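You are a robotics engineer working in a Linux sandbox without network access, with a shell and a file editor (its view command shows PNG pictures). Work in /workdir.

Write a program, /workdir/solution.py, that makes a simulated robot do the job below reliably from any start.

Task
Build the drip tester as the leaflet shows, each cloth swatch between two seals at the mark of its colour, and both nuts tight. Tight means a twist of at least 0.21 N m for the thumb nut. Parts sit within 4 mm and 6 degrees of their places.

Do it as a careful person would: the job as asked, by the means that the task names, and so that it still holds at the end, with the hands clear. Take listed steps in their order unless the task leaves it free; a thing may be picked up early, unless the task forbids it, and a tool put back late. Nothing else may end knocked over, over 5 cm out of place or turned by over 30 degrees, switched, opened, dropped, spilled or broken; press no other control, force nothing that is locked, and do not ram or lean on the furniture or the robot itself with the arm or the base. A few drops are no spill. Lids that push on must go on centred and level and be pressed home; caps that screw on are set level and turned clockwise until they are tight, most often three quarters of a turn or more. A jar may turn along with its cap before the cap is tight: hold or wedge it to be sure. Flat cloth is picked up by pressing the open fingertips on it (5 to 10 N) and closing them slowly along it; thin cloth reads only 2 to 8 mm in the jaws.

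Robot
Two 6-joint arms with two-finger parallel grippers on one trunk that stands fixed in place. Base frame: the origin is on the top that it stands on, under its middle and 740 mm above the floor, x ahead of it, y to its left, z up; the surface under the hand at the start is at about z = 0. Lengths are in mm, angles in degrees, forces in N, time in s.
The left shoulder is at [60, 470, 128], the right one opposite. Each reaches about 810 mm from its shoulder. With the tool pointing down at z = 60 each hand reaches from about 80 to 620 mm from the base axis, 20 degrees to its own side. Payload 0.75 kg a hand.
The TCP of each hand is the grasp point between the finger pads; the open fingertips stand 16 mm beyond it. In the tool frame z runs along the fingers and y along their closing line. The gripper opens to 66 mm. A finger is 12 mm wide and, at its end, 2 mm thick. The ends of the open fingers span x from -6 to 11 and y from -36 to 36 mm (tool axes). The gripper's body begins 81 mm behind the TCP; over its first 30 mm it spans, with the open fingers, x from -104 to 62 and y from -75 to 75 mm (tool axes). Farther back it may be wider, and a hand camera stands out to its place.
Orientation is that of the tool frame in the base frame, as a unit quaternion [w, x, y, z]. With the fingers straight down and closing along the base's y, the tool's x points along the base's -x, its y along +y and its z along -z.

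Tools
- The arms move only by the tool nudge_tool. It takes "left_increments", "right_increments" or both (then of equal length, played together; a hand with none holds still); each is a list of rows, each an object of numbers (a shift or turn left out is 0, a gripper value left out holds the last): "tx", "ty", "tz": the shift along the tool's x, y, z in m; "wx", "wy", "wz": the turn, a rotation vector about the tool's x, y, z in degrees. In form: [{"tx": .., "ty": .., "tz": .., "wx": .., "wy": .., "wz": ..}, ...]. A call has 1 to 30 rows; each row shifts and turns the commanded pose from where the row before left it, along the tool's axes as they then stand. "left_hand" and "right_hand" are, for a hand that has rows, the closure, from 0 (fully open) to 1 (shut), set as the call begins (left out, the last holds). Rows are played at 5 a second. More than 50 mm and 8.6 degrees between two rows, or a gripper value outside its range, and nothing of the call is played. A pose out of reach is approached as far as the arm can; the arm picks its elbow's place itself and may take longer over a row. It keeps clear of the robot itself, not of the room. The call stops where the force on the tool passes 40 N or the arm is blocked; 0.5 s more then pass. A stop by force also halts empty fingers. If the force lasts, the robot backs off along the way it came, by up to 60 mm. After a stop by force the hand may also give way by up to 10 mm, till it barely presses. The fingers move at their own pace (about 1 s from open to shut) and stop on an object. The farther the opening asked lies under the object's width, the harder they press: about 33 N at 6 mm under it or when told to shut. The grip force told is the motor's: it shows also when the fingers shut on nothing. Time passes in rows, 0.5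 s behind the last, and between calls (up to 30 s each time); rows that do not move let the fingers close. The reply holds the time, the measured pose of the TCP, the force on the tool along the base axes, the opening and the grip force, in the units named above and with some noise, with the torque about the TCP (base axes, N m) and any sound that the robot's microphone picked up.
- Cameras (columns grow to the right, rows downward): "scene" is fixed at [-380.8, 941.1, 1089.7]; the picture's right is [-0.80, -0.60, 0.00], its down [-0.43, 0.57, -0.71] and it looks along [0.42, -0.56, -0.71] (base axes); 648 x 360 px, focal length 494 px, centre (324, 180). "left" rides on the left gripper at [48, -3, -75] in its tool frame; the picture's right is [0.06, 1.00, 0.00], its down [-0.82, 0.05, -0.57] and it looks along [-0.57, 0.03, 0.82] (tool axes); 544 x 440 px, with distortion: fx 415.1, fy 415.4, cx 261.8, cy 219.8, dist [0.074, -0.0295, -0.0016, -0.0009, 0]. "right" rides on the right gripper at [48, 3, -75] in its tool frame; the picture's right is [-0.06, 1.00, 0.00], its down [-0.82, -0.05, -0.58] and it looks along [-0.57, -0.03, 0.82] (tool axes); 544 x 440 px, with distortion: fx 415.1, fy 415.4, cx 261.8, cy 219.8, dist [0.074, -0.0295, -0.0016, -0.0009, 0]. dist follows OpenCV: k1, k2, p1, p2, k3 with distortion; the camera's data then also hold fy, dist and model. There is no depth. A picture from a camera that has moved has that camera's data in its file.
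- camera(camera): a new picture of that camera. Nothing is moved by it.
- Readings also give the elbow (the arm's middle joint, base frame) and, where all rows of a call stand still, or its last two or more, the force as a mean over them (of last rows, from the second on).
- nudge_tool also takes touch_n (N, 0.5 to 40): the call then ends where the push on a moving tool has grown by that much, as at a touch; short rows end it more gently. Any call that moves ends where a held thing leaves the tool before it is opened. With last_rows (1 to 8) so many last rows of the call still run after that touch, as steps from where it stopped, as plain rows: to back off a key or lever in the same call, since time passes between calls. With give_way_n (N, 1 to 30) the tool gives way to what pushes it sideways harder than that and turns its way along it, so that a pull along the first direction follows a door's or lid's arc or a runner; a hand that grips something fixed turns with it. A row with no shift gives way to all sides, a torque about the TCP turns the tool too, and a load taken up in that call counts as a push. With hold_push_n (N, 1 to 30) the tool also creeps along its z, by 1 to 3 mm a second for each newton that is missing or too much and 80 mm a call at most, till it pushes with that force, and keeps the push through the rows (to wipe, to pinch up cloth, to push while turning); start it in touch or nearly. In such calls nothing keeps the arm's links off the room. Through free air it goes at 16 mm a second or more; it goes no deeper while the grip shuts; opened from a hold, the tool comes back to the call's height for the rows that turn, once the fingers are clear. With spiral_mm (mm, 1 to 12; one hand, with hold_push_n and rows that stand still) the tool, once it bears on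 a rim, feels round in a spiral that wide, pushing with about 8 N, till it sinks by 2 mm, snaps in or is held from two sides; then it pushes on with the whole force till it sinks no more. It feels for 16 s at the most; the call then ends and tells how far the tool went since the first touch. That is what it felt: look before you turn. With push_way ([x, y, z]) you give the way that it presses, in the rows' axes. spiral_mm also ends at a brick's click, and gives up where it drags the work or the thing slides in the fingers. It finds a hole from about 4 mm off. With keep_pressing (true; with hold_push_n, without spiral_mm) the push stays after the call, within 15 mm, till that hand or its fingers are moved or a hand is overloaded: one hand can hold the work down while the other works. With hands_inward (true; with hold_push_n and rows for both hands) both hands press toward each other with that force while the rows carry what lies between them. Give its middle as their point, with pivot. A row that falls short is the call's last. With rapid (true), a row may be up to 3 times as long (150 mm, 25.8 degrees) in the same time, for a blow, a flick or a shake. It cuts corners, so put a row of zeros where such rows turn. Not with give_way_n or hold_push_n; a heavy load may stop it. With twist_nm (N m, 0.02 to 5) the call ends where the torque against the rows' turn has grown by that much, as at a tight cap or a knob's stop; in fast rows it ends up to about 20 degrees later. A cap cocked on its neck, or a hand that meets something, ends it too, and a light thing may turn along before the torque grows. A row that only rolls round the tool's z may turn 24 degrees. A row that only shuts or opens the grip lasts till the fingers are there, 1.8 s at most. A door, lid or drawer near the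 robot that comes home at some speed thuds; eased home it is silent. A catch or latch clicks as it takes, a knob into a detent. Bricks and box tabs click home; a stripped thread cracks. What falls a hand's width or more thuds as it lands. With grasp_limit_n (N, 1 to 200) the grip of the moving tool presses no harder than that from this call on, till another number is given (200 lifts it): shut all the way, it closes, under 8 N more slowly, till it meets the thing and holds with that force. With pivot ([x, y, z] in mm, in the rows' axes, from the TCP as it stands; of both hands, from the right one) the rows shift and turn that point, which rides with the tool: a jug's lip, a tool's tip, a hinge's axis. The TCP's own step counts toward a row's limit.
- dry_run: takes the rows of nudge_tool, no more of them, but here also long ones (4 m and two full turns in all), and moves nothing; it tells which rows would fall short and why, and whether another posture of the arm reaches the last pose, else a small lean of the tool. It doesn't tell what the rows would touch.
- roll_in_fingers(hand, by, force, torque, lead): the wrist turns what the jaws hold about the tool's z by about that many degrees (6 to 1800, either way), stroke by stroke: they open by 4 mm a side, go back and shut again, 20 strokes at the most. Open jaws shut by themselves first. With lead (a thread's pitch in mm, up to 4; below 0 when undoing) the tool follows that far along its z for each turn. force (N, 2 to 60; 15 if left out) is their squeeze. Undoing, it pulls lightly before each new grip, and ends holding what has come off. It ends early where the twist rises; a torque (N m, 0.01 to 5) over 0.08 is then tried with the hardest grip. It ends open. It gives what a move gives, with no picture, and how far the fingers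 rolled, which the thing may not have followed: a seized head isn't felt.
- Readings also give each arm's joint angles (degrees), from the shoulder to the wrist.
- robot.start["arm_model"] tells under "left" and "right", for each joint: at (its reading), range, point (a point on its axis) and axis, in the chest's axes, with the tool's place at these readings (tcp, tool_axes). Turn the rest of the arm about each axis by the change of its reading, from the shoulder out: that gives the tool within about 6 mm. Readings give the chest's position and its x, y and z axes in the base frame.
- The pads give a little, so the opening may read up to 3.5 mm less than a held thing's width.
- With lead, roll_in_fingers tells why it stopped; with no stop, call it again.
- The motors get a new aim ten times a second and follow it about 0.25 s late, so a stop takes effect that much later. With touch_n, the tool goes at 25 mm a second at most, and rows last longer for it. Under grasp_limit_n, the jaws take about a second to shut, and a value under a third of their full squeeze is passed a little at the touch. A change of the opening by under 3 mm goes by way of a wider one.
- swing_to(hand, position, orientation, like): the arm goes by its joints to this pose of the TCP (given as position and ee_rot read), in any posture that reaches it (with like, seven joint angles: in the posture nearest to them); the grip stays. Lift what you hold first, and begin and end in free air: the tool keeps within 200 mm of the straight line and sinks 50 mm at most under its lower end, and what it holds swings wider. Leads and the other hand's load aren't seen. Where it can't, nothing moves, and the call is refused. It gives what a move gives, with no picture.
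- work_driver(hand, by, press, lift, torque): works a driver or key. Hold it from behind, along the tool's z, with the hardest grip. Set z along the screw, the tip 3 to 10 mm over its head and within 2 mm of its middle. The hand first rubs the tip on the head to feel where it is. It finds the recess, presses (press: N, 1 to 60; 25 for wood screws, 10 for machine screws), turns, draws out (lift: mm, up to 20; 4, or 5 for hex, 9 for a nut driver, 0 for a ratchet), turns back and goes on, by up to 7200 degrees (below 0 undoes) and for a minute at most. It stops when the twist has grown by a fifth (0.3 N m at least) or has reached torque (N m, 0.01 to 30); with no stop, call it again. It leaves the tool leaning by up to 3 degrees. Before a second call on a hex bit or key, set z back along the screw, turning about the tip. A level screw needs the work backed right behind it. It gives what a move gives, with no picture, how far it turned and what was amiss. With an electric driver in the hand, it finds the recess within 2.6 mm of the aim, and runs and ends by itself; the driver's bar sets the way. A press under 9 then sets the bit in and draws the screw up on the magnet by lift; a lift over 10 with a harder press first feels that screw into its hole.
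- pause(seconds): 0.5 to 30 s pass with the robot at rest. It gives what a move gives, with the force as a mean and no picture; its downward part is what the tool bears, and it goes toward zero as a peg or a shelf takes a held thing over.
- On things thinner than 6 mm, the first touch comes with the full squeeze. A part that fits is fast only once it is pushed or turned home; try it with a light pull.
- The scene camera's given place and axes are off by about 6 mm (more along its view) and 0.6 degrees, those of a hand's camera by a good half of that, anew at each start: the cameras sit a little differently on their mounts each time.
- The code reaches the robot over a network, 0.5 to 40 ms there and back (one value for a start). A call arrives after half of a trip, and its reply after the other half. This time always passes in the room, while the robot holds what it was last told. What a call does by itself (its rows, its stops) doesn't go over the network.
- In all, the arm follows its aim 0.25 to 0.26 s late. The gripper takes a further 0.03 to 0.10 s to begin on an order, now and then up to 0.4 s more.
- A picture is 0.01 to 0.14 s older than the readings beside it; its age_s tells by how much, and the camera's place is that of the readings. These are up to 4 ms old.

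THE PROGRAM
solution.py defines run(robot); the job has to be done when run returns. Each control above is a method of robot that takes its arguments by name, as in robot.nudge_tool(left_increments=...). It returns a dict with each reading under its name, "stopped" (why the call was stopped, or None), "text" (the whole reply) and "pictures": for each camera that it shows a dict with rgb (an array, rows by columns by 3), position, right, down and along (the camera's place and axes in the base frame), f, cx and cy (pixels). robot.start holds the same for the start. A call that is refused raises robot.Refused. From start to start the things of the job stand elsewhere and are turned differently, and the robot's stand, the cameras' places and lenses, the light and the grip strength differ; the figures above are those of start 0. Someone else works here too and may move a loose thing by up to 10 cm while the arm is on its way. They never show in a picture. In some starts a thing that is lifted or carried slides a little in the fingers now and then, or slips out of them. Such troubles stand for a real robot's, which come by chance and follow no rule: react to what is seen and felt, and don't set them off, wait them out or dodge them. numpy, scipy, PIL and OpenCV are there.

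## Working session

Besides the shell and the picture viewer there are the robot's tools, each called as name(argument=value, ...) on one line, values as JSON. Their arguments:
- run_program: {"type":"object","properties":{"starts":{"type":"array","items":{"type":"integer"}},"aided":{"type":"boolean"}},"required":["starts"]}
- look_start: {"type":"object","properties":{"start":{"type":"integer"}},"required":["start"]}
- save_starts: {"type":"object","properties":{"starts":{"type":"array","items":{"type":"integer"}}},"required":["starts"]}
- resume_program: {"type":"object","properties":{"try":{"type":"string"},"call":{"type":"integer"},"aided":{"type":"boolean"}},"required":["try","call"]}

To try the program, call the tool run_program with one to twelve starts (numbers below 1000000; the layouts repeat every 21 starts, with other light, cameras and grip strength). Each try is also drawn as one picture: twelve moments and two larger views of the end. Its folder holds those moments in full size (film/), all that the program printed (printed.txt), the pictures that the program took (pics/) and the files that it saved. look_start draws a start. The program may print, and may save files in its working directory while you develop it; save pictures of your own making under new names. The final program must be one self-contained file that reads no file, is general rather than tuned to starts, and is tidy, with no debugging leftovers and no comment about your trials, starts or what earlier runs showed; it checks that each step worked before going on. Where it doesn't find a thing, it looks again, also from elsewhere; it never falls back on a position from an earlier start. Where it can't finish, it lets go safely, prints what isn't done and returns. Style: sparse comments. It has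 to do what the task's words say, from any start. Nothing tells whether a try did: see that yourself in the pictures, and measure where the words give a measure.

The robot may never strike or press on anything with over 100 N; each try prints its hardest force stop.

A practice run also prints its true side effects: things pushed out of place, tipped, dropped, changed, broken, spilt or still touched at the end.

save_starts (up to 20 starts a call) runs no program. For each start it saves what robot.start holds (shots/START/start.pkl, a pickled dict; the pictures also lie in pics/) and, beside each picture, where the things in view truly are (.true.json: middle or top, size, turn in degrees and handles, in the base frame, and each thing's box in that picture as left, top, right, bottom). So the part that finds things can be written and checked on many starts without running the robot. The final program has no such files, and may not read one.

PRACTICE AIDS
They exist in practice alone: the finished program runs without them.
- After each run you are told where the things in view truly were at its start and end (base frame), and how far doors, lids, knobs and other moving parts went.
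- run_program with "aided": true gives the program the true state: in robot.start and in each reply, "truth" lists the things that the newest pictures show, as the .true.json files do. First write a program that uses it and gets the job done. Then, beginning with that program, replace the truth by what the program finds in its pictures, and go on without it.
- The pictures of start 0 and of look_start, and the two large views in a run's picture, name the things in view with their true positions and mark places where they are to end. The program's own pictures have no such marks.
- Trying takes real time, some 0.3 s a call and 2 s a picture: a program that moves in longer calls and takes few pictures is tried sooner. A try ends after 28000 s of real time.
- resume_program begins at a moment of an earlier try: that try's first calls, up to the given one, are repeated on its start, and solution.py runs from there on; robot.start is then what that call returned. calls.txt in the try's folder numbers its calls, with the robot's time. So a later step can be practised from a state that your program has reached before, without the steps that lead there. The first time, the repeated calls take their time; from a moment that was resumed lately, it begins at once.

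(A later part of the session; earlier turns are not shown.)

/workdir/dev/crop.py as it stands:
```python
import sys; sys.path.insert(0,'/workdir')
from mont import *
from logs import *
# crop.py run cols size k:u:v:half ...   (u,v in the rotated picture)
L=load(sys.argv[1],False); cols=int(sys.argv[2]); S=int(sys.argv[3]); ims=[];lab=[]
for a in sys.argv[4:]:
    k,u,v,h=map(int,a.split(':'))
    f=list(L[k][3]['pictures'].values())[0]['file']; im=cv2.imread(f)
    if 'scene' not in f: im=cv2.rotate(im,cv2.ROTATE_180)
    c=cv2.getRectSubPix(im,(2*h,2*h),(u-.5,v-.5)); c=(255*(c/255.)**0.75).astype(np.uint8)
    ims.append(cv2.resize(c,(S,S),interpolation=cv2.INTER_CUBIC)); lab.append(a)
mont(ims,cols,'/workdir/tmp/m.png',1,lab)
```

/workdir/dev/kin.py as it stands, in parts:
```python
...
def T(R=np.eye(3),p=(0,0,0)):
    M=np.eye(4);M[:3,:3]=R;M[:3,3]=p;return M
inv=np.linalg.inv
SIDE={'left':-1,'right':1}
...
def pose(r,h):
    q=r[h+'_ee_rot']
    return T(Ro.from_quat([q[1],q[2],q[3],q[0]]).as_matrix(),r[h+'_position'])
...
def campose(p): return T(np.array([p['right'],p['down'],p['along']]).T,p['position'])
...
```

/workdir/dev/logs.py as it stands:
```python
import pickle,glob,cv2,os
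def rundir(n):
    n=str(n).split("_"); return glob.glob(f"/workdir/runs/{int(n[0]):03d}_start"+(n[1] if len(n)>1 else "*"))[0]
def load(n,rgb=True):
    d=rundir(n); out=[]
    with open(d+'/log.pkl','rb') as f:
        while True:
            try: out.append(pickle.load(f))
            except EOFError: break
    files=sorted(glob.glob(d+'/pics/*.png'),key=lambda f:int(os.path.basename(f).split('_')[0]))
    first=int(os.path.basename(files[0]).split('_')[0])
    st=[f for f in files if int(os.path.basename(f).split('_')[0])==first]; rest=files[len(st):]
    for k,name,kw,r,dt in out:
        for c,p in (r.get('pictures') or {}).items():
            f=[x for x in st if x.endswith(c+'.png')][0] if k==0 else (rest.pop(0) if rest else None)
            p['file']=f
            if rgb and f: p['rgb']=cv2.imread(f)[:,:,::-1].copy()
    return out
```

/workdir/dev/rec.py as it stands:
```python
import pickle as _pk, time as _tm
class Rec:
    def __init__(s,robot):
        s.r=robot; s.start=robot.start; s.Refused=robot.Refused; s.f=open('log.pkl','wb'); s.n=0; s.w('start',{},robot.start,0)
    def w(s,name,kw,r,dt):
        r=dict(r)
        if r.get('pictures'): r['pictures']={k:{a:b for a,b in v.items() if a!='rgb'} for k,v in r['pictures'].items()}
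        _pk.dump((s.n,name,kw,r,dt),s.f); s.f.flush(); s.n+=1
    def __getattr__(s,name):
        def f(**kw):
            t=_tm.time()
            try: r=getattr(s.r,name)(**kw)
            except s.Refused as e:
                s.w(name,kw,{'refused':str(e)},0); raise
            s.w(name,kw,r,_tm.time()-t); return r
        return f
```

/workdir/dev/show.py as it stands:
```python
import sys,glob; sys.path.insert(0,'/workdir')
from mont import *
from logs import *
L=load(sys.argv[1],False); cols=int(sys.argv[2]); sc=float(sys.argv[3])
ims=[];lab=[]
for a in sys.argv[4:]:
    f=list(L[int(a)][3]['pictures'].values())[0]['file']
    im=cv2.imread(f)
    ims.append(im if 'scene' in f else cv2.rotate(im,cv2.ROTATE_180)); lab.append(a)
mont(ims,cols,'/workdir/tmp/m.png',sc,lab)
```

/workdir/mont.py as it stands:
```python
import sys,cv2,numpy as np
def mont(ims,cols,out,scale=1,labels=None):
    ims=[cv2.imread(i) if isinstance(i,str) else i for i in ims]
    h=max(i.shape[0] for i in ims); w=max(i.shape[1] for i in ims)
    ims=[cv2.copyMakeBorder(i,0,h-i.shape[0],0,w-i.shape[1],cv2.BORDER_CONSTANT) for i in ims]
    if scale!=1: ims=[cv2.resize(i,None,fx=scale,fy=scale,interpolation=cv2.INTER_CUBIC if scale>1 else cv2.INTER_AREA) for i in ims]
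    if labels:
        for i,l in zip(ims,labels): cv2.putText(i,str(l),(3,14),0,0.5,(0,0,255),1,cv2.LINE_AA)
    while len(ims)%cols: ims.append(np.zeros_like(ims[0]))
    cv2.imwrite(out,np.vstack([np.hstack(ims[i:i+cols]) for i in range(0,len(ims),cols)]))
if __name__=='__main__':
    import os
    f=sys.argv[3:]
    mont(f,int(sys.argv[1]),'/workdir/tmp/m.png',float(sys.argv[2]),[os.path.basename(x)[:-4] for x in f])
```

```bash
cd /workdir; ls runs; grep -v '^[0-9]* -\?1 ' runs/007*/printed.txt; cat runs/006*/printed.txt | cut -c1-170
```

```text
003_start9
004_start9
005_start9
006_start18
006_start7
pic 6 gripper
pic 8 gripper
pic 10 gripper
pic 14 closure 0.25 50.1
pic 16 closure 0.5 33.0
pic 18 closure 0.75 16.9
pic 20 closure 1 0.0
pic 22 closure 0 65.9
hyst left 60 [71.71 29.95 61.08  0.02 86.12 -3.41]
pic 62 closure 0.25 50.0
pic 64 closure 0.5 32.9
pic 66 closure 0.75 16.9
pic 68 closure 1 0.2
pic 70 closure 0 66.1
hyst right 110 [ 61.02 -12.36 118.19   0.02  71.29  -3.42]
110 1 [-0.12  0.36 -0.59 -0.32  0.11 -0.18] [1.4, 1.4, 0.6] [0.01, -0.03, 0.03]
111 1 [ 0.08  0.06 -0.59 -0.62  0.11 -0.08] [1.0, 0.4, 0.9] [0.02, 0.0, 0.06]
113 1 [-0.02 -0.24 -0.59 -0.62  0.11  0.12] [0.9, 0.1, 0.6] [0.04, -0.04, 0.03]
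114 1 [-0.02 -0.34 -0.39 -0.52 -0.09 -0.08] [0.3, 0.1, 1.3] [0.03, -0.02, 0.06]
116 1 [-0.02 -0.34 -0.49 -0.82  0.11 -0.18] [1.4, -0.2, 0.8] [0.02, -0.03, 0.03]
117 1 [-0.32 -0.34 -0.49 -0.42  0.11 -0.08] [-0.3, -1.0, 0.9] [0.01, -0.06, 0.04]
119 -1 [ 0.08 -0.04 -0.19 -0.42  0.31  0.32] [0.3, -1.2, -0.4] [0.04, 0.0, 0.01]
120 -1 [ 0.38  0.26  0.11 -0.22  0.11  0.62] [0.1, 1.1, 0.0] [0.01, 0.08, -0.01]
122 -1 [ 0.28  0.56  0.31 -0.12  0.41  0.62] [-0.4, 0.3, -1.9] [0.04, -0.02, -0.06]
123 -1 [ 0.48  0.46  0.41 -0.32  0.41  0.52] [-0.1, -0.8, -0.7] [-0.05, 0.01, -0.03]
125 -1 [ 0.38  0.56  0.31 -0.32  0.51  0.62] [0.4, 0.3, -0.9] [-0.02, -0.01, -0.04]
126 -1 [ 0.58  0.56  0.41 -0.42  0.31  0.52] [0.3, 0.9, -1.0] [0.01, 0.04, -0.05]
128 -1 [ 0.38  0.66  0.31 -0.12  0.51  0.52] [0.3, -0.1, -1.3] [-0.01, 0.05, -0.02]
129 -1 [ 0.58  0.56  0.31 -0.32  0.21  0.72] [0.0, 0.2, -0.6] [0.02, 0.04, -0.03]
131 -1 [ 0.48  0.66  0.21 -0.42  0.51  0.32] [-0.7, 0.3, -1.0] [0.03, 0.04, -0.03]
132 -1 [ 0.58  0.56  0.41 -0.42  0.41  0.52] [-0.2, -0.4, -1.8] [-0.02, 0.02, -0.07]
134 -1 [ 0.38  0.66  0.31 -0.22  0.61  0.42] [-0.5, -0.2, -2.0] [0.01, 0.03, -0.03]
135 -1 [ 0.48  0.46  0.31 -0.42  0.31  0.52] [-0.3, 1.6, -1.2] [-0.04, 0.03, -0.02]
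137 1 [ 0.18  0.16  0.01 -0.52  0.21  0.22] [0.7, 0.0, -0.5] [-0.01, -0.03, -0.05]
138 1 [-0.12 -0.14 -0.29 -0.52  0.11  0.02] [-0.2, -0.4, 0.0] [0.04, -0.03, 0.01]
140 1 [-0.12 -0.34 -0.49 -0.62  0.21 -0.18] [-0.1, -0.3, 1.3] [0.04, -0.01, 0.0]
141 1 [-0.12 -0.34 -0.39 -0.62  0.11 -0.38] [1.0, -0.8, 0.0] [0.03, -0.02, 0.0]
143 1 [-0.12 -0.34 -0.49 -0.62  0.01  0.12] [0.6, -0.6, 1.2] [0.0, 0.0, 0.04]
144 1 [-0.22 -0.44 -0.49 -0.42  0.11 -0.18] [0.6, 0.0, 1.4] [0.01, 0.0, 0.1]
146 1 [-0.22 -0.44 -0.39 -0.42  0.01 -0.28] [1.5, 0.8, 0.9] [0.0, -0.04, 0.05]
147 1 [ 0.08 -0.44 -0.49 -0.62  0.21 -0.08] [1.4, 0.5, 1.2] [0.0, -0.02, 0.03]
149 1 [-0.22 -0.44 -0.49 -0.52  0.21  0.02] [0.1, 0.4, 0.3] [0.02, -0.04, 0.04]
150 1 [-0.32 -0.44 -0.49 -0.52  0.11 -0.28] [0.4, 0.3, 1.3] [0.01, -0.07, 0.08]
152 1 [ 0.08 -0.34 -0.59 -0.82  0.11  0.02] [1.3, 0.7, 0.1] [0.01, -0.04, 0.04]
153 1 [-0.22 -0.24 -0.59 -0.42  0.11  0.12] [-0.2, 0.1, -0.4] [0.01, 0.0, 0.02]
pic 4 leaflet
pic 6 leaflet
pic 9 leaflet
pic 12 closure 0.25 50.2
pic 14 closure 0.5 33.0
pic 16 closure 0.75 16.8
pic 18 closure 1 0.0
pic 20 closure 0 65.5
hyst left 58 [ 58.39 -17.59 122.9   -0.01  71.79  -3.39]
58 1 [-0.49  0.39 -0.6  -0.59  0.01 -0.41] [0.5, 0.1, 0.5] [0.01, -0.02, -0.02]
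59 1 [-0.29  0.09 -0.5  -0.39  0.01 -0.21] [0.1, -0.5, 1.2] [-0.03, 0.01, -0.03]
61 1 [-0.29 -0.01 -0.3  -0.69 -0.19 -0.01] [0.5, 0.4, -0.1] [0.02, -0.01, -0.05]
62 1 [ 0.01 -0.11 -0.3  -0.89 -0.19  0.39] [1.1, 0.0, 0.6] [0.03, 0.0, -0.04]
64 1 [-0.29  0.09 -0.5  -0.49  0.11  0.09] [-0.1, -1.0, 0.2] [-0.01, 0.0, 0.03]
65 1 [-0.19 -0.21 -0.3  -0.79 -0.09  0.19] [0.9, 0.8, 1.1] [-0.02, 0.03, -0.04]
67 -1 [ 0.11  0.09 -0.   -0.69  0.31  0.39] [-0.3, -0.5, -0.6] [-0.01, 0.0, 0.06]
68 -1 [ 0.41  0.39  0.3  -0.69  0.21  0.39] [-0.8, -1.3, -0.9] [0.04, 0.02, 0.0]
70 -1 [ 0.61  0.69  0.4  -0.69  0.21  0.39] [-0.3, 0.3, -0.7] [0.03, 0.05, 0.0]
71 -1 [ 0.21  0.79  0.4  -0.39  0.41 -0.01] [0.1, -0.2, -1.8] [0.04, 0.04, 0.04]
73 -1 [ 0.31  0.79  0.4  -0.39  0.31  0.09] [-0.9, 0.0, -1.0] [0.04, 0.0, 0.04]
74 -1 [ 0.61  0.59  0.5  -0.59  0.11  0.39] [-0.5, 0.7, -2.1] [-0.01, 0.02, 0.01]
76 -1 [ 0.71  0.79  0.3  -0.59  0.31  0.59] [-0.3, 0.3, -2.1] [0.01, 0.02, 0.03]
77 -1 [ 0.61  0.79  0.3  -0.49  0.31  0.69] [0.5, -0.4, -0.6] [0.03, 0.05, 0.04]
79 -1 [ 0.61  0.59  0.4  -0.59  0.21  0.69] [-1.0, 0.5, -0.9] [0.02, 0.05, 0.01]
80 -1 [ 0.71  0.69  0.3  -0.49  0.51  0.59] [-0.8, -1.1, -1.5] [0.0, -0.01, 0.02]
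82 -1 [ 0.61  0.59  0.6  -0.49  0.21  0.39] [-0.6, 0.6, -1.9] [0.0, 0.06, 0.01]
83 -1 [ 0.71  0.49  0.5  -0.49  0.11  0.49] [-0.2, -0.2, -0.7] [0.03, 0.05, 0.02]
85 1 [ 0.31  0.19  0.2  -0.69  0.01  0.39] [-0.1, 0.0, 0.1] [0.02, -0.04, 0.04]
86 1 [ 0.01 -0.11 -0.1  -0.39  0.21  0.09] [-1.0, 0.7, 0.6] [-0.03, 0.03, -0.05]
88 1 [ 0.01 -0.11 -0.4  -0.79  0.01  0.09] [0.0, 0.6, 1.2] [0.05, -0.02, -0.03]
89 1 [-0.29 -0.11 -0.4  -0.49 -0.09 -0.11] [0.6, 0.0, 0.9] [-0.04, -0.04, -0.03]
91 1 [-0.09 -0.11 -0.2  -0.79 -0.19  0.19] [0.9, 1.3, 1.3] [0.03, -0.03, -0.04]
92 1 [-0.29 -0.21 -0.1  -0.59 -0.19 -0.01] [0.1, 0.4, 1.0] [-0.03, -0.01, -0.06]
94 1 [ 0.01 -0.21 -0.2  -0.99 -0.19  0.39] [-0.6, 0.1, 1.0] [0.01, -0.02, -0.05]
95 1 [-0.29 -0.21 -0.1  -0.69 -0.29  0.09] [0.6, 1.4, 0.9] [0.02, 0.01, -0.06]
97 1 [-0.09 -0.11 -0.2  -0.59 -0.29  0.19] [-0.2, 0.1, 0.7] [-0.01, -0.01, 0.03]
98 1 [-0.09 -0.31 -0.1  -0.79 -0.29  0.29] [1.0, -0.8, 0.5] [0.01, 0.0, -0.03]
100 1 [ 0.11 -0.01 -0.4  -0.99  0.21  0.49] [0.8, 0.4, 1.3] [0.0, -0.04, -0.07]
101 1 [-0.09 -0.01 -0.4  -0.79  0.01  0.29] [-0.6, 1.1, 0.3] [-0.02, 0.02, -0.03]
pic 105 closure 0.25 50.2
pic 107 closure 0.5 32.9
pic 109 closure 0.75 17.0
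pic 111 closure 1 0.5
pic 113 closure 0 65.8
hyst right 151 [72.46 38.75 45.95 -0.11 92.46 -3.43]grep: runs/007*/printed.txt: No such file or directory
```

```bash
cd /workdir
sed -i 's|^def rundir.*|def rundir(n):\n    n=str(n).split("_"); return glob.glob(f"/workdir/runs/{int(n[0]):03d}_start"+(n[1] if len(n)>1 else "*"))[0]|' dev/logs.py
python3 dev/show.py 6_7 3 1.15 4 6 9; cp tmp/m.png tmp/a.png; python3 dev/show.py 6_18 4 0.9 6 8 10 14 16 18 20 22
```

```text
(no output)
```

View /workdir/tmp/a.png

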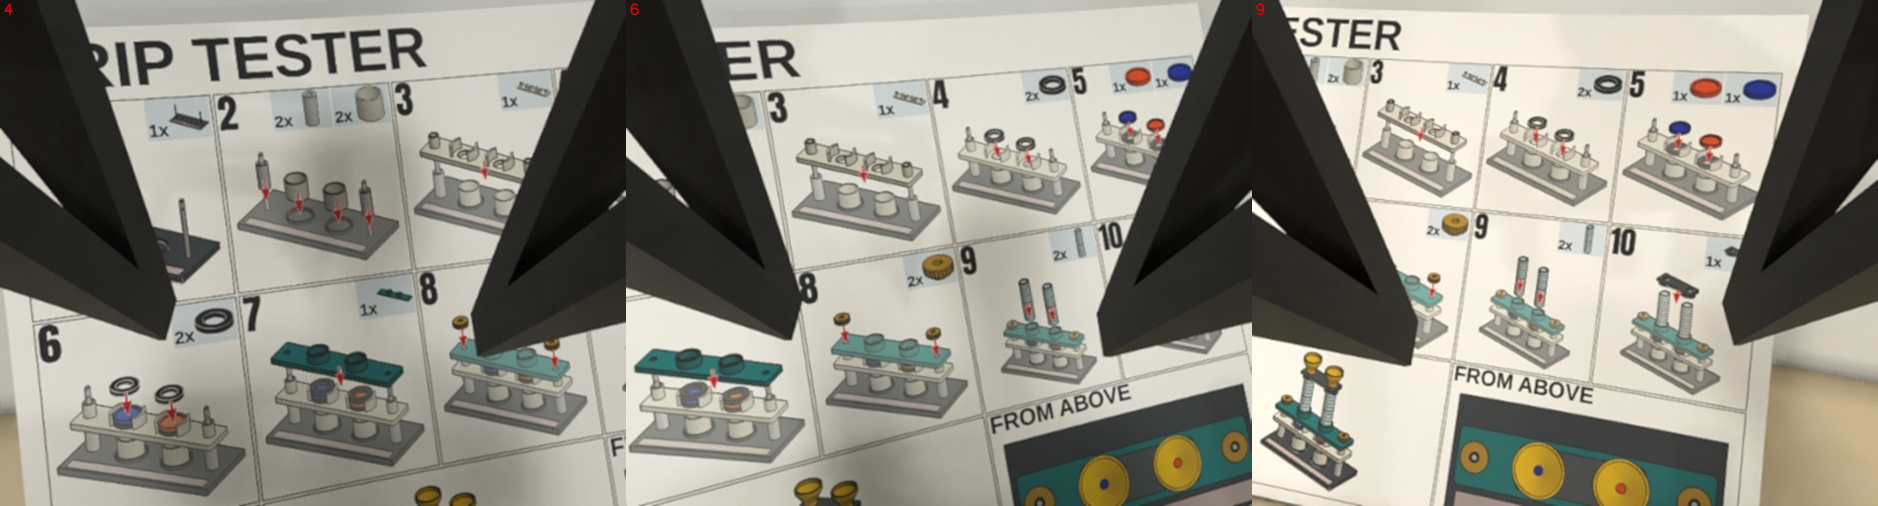

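View /workdir/tmp/m.png

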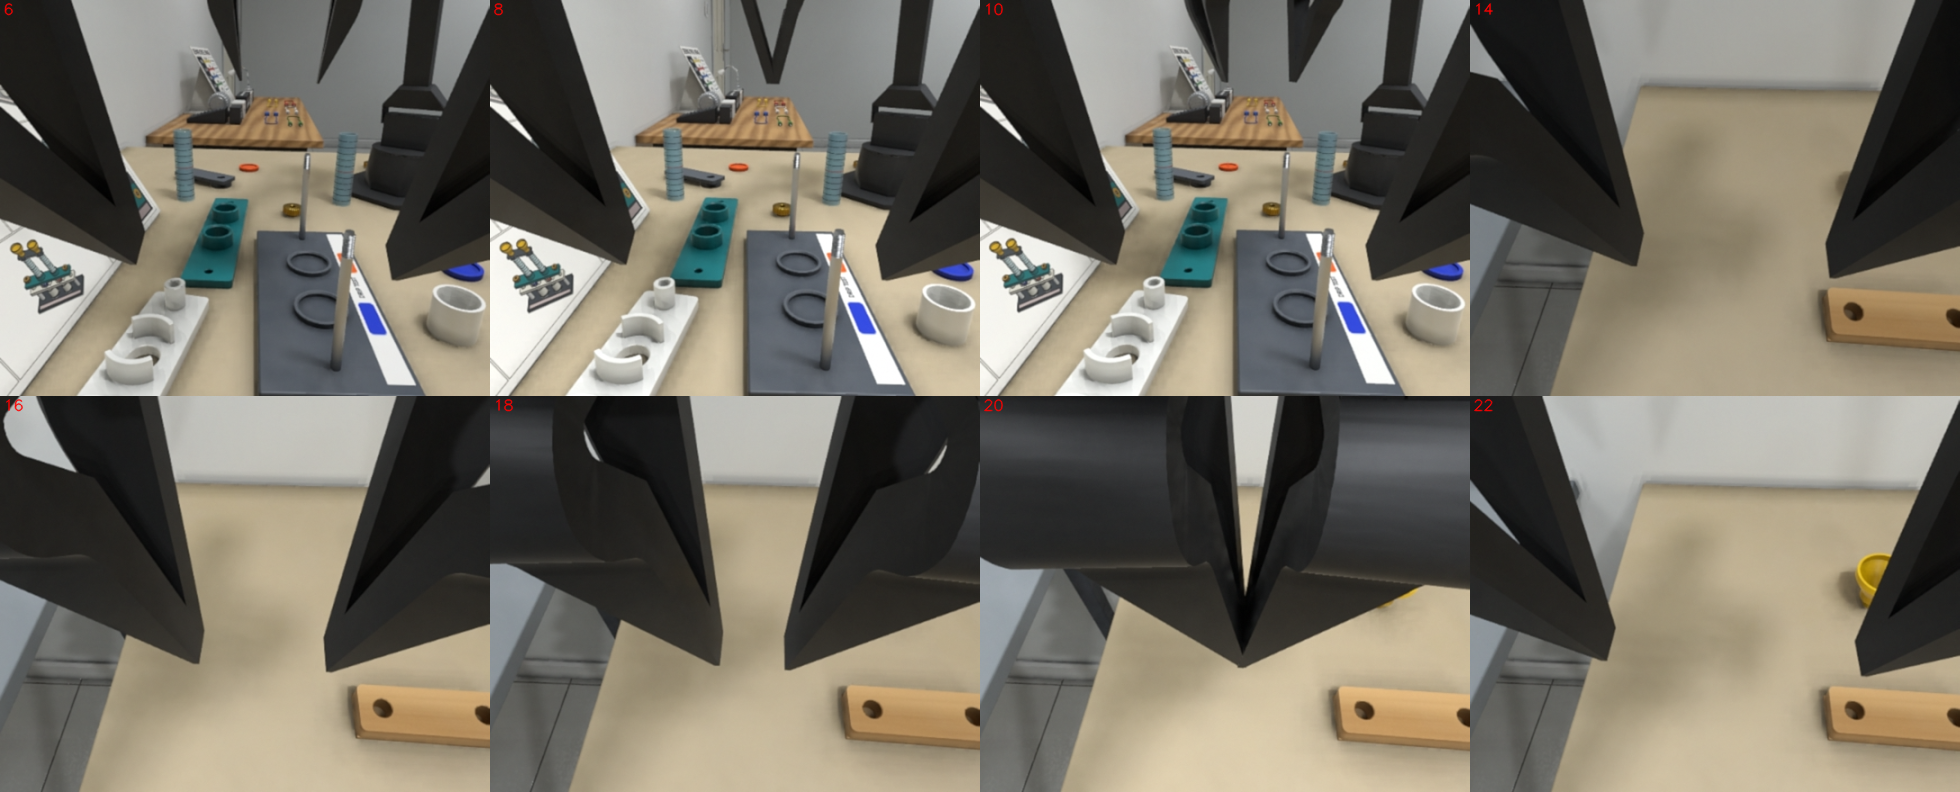

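```bash
cd /workdir; cat > dev/t3.py <<'EOF'
from logs import *
from kin import *
np.set_printoptions(precision=2,suppress=True,linewidth=160)
def undist(p):
    K=np.array([[p['f'],0,p['cx']],[0,p['fy'],p['cy']],[0,0,1]]); return cv2.undistort(p['rgb'],K,np.array(p['dist'])),K
def corners(p,w,X):
    im,K=undist(p); g=cv2.GaussianBlur(im.astype(np.float32).max(2),(0,0),0.7)
    pr=lambda P:(lambda c:(K@c)[:2]/c[2])((inv(X)@np.r_[P,1])[:3])
    out=[]
    for s in (-1,1):
        A=pr([11,s*w/2,16]); 
        m=(g<0.5*(np.median(g[int(A[1])-30:int(A[1])-20,int(A[0])-5:int(A[0])+5])+35)).astype(np.uint8)
        n,lab=cv2.connectedComponents(m); q=pr([5,s*(w/2+6),0]); m=(lab==lab[int(q[1]),int(q[0])]).astype(np.uint8)
        c=max(cv2.findContours(m,cv2.RETR_EXTERNAL,cv2.CHAIN_APPROX_NONE)[0],key=len)
        v=cv2.approxPolyDP(c,1.3,True)[:,0]
        out.append(v)
    return out
for run,ks in (('6_18',(14,16,18,22)),('6_18',(62,64,66,70)),('6_7',(12,14,16,20))):
    L=load(run)
    for k in ks:
        h=L[k][2]['camera']; p=L[k][3]['pictures'][h]; r=L[k-1][3]; w=r[h+'_grip_width']; X=inv(pose(r,h))@campose(p)
        print(run,h,w)
        for v in corners(p,w,X): print('   ',v.tolist()[:12])
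EOF
python3 dev/t3.py 2>&1 | cut -c1-170
```

```text
6_18 left 50.1
    [[0, 0], [0, 439], [543, 439], [543, 0]]
    [[0, 0], [0, 439], [543, 439], [543, 0]]
6_18 left 33.0
    [[0, 0], [0, 439], [543, 439], [543, 0]]
    [[0, 0], [0, 439], [543, 439], [543, 0]]
6_18 left 16.9
    [[0, 0], [0, 439], [543, 439], [543, 0]]
    [[0, 0], [0, 439], [543, 439], [543, 0]]
6_18 left 65.9
    [[0, 0], [0, 439], [543, 439], [543, 0]]
    [[0, 0], [0, 439], [543, 439], [543, 0]]
6_18 right 50.0
    [[0, 0], [0, 439], [543, 439], [543, 0]]
    [[0, 0], [0, 439], [543, 439], [543, 0]]
6_18 right 32.9
    [[0, 0], [0, 439], [543, 439], [543, 0]]
    [[0, 0], [0, 439], [543, 439], [543, 0]]
6_18 right 16.9
    [[0, 0], [0, 439], [543, 439], [543, 0]]
    [[0, 0], [0, 439], [543, 439], [543, 0]]
6_18 right 66.1
    [[0, 0], [0, 439], [543, 439], [543, 0]]
    [[0, 0], [0, 439], [543, 439], [543, 0]]
6_7 left 50.2
    [[0, 0], [0, 439], [543, 439], [543, 0]]
    [[0, 0], [0, 439], [543, 439], [543, 0]]
6_7 left 33.0
    [[0, 0], [0, 439], [543, 439], [543, 0]]
    [[0, 0], [0, 439], [543, 439], [543, 0]]
6_7 left 16.8
    [[0, 0], [0, 439], [543, 439], [543, 0]]
    [[0, 0], [0, 439], [543, 439], [543, 0]]
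6_7 left 65.5
    [[0, 0], [0, 439], [543, 439], [543, 0]]
    [[0, 0], [0, 439], [543, 439], [543, 0]]
```

```bash
cd /workdir; cat > dev/t3.py <<'EOF'
from logs import *
from kin import *
from scipy.optimize import least_squares
from scipy.ndimage import map_coordinates
import pickle
np.set_printoptions(precision=2,suppress=True,linewidth=160)
def undist(p):
    K=np.array([[p['f'],0,p['cx']],[0,p['fy'],p['cy']],[0,0,1]]); m=cv2.initUndistortRectifyMap(K,np.array(p['dist']),None,K,(544,440),cv2.CV_32FC1)
    return cv2.remap(p['rgb'],*m,cv2.INTER_CUBIC,borderMode=cv2.BORDER_REPLICATE),K
def model(w,s):  # near strut end, tip near, tip far, far strut end
    return np.array([[24,s*(w/2+13),-25],[9,s*(w/2),16],[-3,s*(w/2),16],[-18,s*(w/2+1),-25]])
def lines(p,w,X):
    im,K=undist(p); g=cv2.GaussianBlur(im.astype(np.float32).max(2),(0,0),0.7)
    pr=lambda P:(lambda c:(K@c)[:2]/c[2])((inv(X)@np.r_[P,1])[:3])
    out=[]
    for s in (-1,1):
        m=(g<75).astype(np.uint8); m=cv2.morphologyEx(m,cv2.MORPH_CLOSE,np.ones((3,3)))
        n,lab=cv2.connectedComponents(m); q=pr([8,s*(w/2+3),0]); m=(lab==lab[int(q[1]),int(q[0])]).astype(np.uint8)
        c=max(cv2.findContours(m,cv2.RETR_EXTERNAL,cv2.CHAIN_APPROX_NONE)[0],key=len)
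        v=cv2.approxPolyDP(c,2.0,True)[:,0].astype(float)
        i=np.argmin(np.linalg.norm(v-pr([9,s*w/2,16]),axis=1)); j=1 if s>0 else -1
        V=v[[(i-j)%len(v),i,(i+j)%len(v),(i+2*j)%len(v)]]; ls=[]
        for a,b,f in ((V[1],V[0],60),(V[1],V[2],99),(V[2],V[3],150)):
            l=np.linalg.norm(b-a); t=(b-a)/l; nn=np.array([t[1],-t[0]]); P=a+np.linspace(5,min(l-5,f),30)[:,None]*t
            o=np.arange(-4,4.01,.1); Q=P[:,None]+o[None,:,None]*nn; G=np.abs(np.gradient(map_coordinates(g,[Q[...,1],Q[...,0]],order=3),axis=1))
            P=P+o[G.argmax(1)][:,None]*nn; ls.append(P)
        out.append((s,ls,K))
    return out
data=[]
for gi,(run,ks) in enumerate((('6_18',(14,16,18,22)),('6_18',(62,64,66,70)),('6_7',(12,14,16,20)),('6_7',(105,107,109,113)))):
    L=load(run)
    for k,w in zip(ks,(50.1,33,16.9,65.9)):
        h=L[k][2]['camera']; p=L[k][3]['pictures'][h]; r=L[k-1][3]; X=inv(pose(r,h))@campose(p); X[:3,3]=[48,3*SIDE[h],-74.5]
        for s,ls,K in lines(p,w,X): data.append((gi,X,w,s,ls,K))
def res(x,show=False):
    out=[]
    M=np.array([[x[0],x[1],-25],[x[2],x[3],16],[x[4],x[5],x[8]],[x[6],x[7],-25]])
    for gi,X,w,s,ls,K in data:
        d=x[9+6*gi:15+6*gi]; C=X@T(Ro.from_rotvec(d[3:],degrees=True).as_matrix(),d[:3])
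        P=M*[1,s,1]+[0,s*w/2,0]; c=(P-C[:3,3])@C[:3,:3]@K.T; uv=c[:,:2]/c[:,2:]
        for i in range(3):
            t=uv[i+1]-uv[i]; n=np.array([t[1],-t[0]])/np.linalg.norm(t); out.append((ls[i]-uv[i])@n)
            if show and gi<2 and w>40: print(gi,w,s,i,np.median(out[-1]).round(2),out[-1].std().round(2),end=' | ')
    out.append((x[9:].reshape(-1,6)/[2,2,2,.25,.25,.25]).ravel()); out.append([x[3]*3,(x[8]-16)*3,(x[1]-13)*.1])
    return np.concatenate(out)
x=least_squares(res,np.r_[24,13,9,0,-3,0,-18,1,16,np.zeros(24)],loss='soft_l1',f_scale=.5).x
print(x[:9]); print(x[9:].reshape(-1,6)); print(np.median(np.abs(res(x,True))))
for h in SIDE:
    Xs=[inv(pose(d,h))@campose(d['pictures'][h]) for d in (pickle.load(open(f'/workdir/shots/{i}/start.pkl','rb')) for i in range(40))]
    print(h,np.mean([X[:3,3] for X in Xs],0),np.std([X[:3,3] for X in Xs],0)); print(np.mean([X[:3,:3] for X in Xs],0).T.round(4).tolist())
EOF
python3 dev/t3.py 2>&1 | cut -c1-900
```

```text
[ 19.11  19.49  11.43   0.64   2.22   0.12 -13.64   4.1   14.9 ]
[[ 2.5  -2.17 -4.18 -0.06  0.29 -0.25]
 [-2.09 -4.87  3.36 -0.31  0.25 -0.19]
 [-0.64  0.14 -9.01  0.67  0.16  0.25]
 [-1.38  0.21 -5.    0.29  0.07  0.25]]
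0 50.1 -1 0 0.16 0.1 | 0 50.1 -1 1 -0.12 0.12 | 0 50.1 -1 2 0.44 0.41 | 0 50.1 1 0 -0.57 0.19 | 0 50.1 1 1 -0.58 0.28 | 0 50.1 1 2 0.22 0.75 | 0 65.9 -1 0 -0.33 0.07 | 0 65.9 -1 1 -0.22 0.08 | 0 65.9 -1 2 0.36 0.61 | 0 65.9 1 0 0.36 0.11 | 0 65.9 1 1 -0.4 0.15 | 0 65.9 1 2 -0.76 0.61 | 1 50.1 -1 0 -2.27 0.22 | 1 50.1 -1 1 2.56 0.05 | 1 50.1 -1 2 -8.36 0.36 | 1 50.1 1 0 -0.37 0.18 | 1 50.1 1 1 0.89 0.1 | 1 50.1 1 2 -0.41 0.09 | 1 65.9 -1 0 -1.97 0.21 | 1 65.9 -1 1 0.87 0.17 | 1 65.9 -1 2 0.6 1.2 | 1 65.9 1 0 0.36 0.14 | 1 65.9 1 1 1.69 0.08 | 1 65.9 1 2 -0.51 0.14 | 0.40815679548264777
left [ 47.93  -3.01 -74.01] [0.31 0.32 0.2 ]
[[0.0603, 0.9982, 0.0001], [-0.8166, 0.0493, -0.5751], [-0.574, 0.0346, 0.8181]]
right [ 48.     2.96 -74.65] [0.5  0.53 0.21]
[[-0.0598, 0.9982, -0.0004], [-0.8165, -0.0492, -0.5752], [-0.5742, -0.034, 0.818]]
```

```bash
cd /workdir; cat >> dev/t3.py <<'EOF'
print()
ims=[]
for gi,X,w,s,ls,K in data:
    def fitl(P):
        v=cv2.fitLine(P.astype(np.float32),cv2.DIST_L1,0,.01,.01).ravel(); return np.cross([v[2],v[3],1],[v[2]+v[0],v[3]+v[1],1])
    l=[fitl(P) for P in ls]; A=np.cross(l[0],l[1]);B=np.cross(l[1],l[2])
    print(gi,w,s,A[:2]/A[2],B[:2]/B[2],np.array([np.degrees(np.arctan2(a[0],a[1]))%180 for a in l]),end='\n' if s>0 else '  ')
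EOF
python3 dev/t3.py 2>&1 | tail -16; python3 dev/crop.py 6_18 4 450 70:140:300:50 70:425:285:50 22:140:280:50 22:440:295:50  68:260:270:80 20:290:270:80 66:262:285:60 18:290:285:60
```

```text
0 50.1 -1 [144.98 130.23] [149.44 169.7 ] [ 9.36 96.46 70.27]  0 50.1 1 [358.07 142.12] [349.99 180.53] [158.31  78.12 104.23]
0 33 -1 [181.68 131.22] [184.19 171.68] [17.77 93.54 73.56]  0 33 1 [328.77 142.66] [322.24 140.42] [156.13 161.06  81.08]
0 16.9 -1 [216.25 132.99] [216.68 173.13] [19.8  90.61 76.8 ]  0 16.9 1 [294.14 140.44] [288.01 139.93] [153.62 175.26  84.55]
0 65.9 -1 [110.6  127.76] [117.53 167.6 ] [13.65 99.88 67.26]  0 65.9 1 [390.71 144.19] [380.79 182.33] [160.07  75.42 107.09]
1 50.1 -1 [154.25 148.1 ] [156.89 158.98] [  0.   103.64  72.41]  1 50.1 1 [383.99 133.67] [378.09 176.45] [164.18  82.15 109.55]
1 33 -1 [181.75 128.47] [192.98 125.37] [178.47  15.42 144.45]  1 33 1 [344.12 135.29] [340.73 178.17] [161.54  85.48 106.11]
1 16.9 -1 [207.77 162.9 ] [212.93 149.02] [75.81 69.62 26.23]  1 16.9 1 [306.84 139.3 ] [305.83 179.66] [179.99  88.57 102.59]
1 65.9 -1 [118.33 149.8 ] [128.99 188.61] [  0.   105.37  71.37]  1 65.9 1 [421.52 131.99] [413.61 175.27] [166.03  79.65 113.21]
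2 50.1 -1 [162.93 130.04] [166.64 168.45] [16.71 95.52 71.97]  2 50.1 1 [366.55 140.86] [358.63 177.81] [159.33  77.9  105.41]
2 33 -1 [198.03 131.52] [199.83 169.68] [18.95 92.69 75.33]  2 33 1 [332.07 141.05] [326.24 175.94] [176.8   80.52 102.33]
2 16.9 -1 [230.97 132.78] [231.1  170.24] [21.76 90.21 78.4 ]  2 16.9 1 [300.28 137.17] [295.54 174.04] [155.03  82.67  99.36]
2 65.9 -1 [130.54 128.81] [136.32 166.94] [14.75 98.61 69.15]  2 65.9 1 [397.64 142.79] [388.06 179.16] [161.42  75.25 108.06]
3 50.1 -1 [158.73 136.34] [167.14 174.69] [ 20.19 102.37  75.14]  3 50.1 1 [369.55 123.  ] [365.3  162.74] [166.11  83.9  109.73]
3 33 -1 [194.04 133.94] [200.53 172.84] [22.05 99.47 78.35]  3 33 1 [332.98 125.21] [331.08 164.66] [165.62  87.24 106.31]
3 16.9 -1 [227.45 131.75] [232.07 170.82] [24.17 96.74 81.51]  3 16.9 1 [298.89 128.8 ] [299.21 167.39] [  0.    90.49 103.01]
3 65.9 -1 [111.38 143.21] [127.54 120.37] [ 18.89  54.72 101.3 ]  3 65.9 1 [403.73 121.16] [397.48 160.75] [167.82  81.03 112.81]
```

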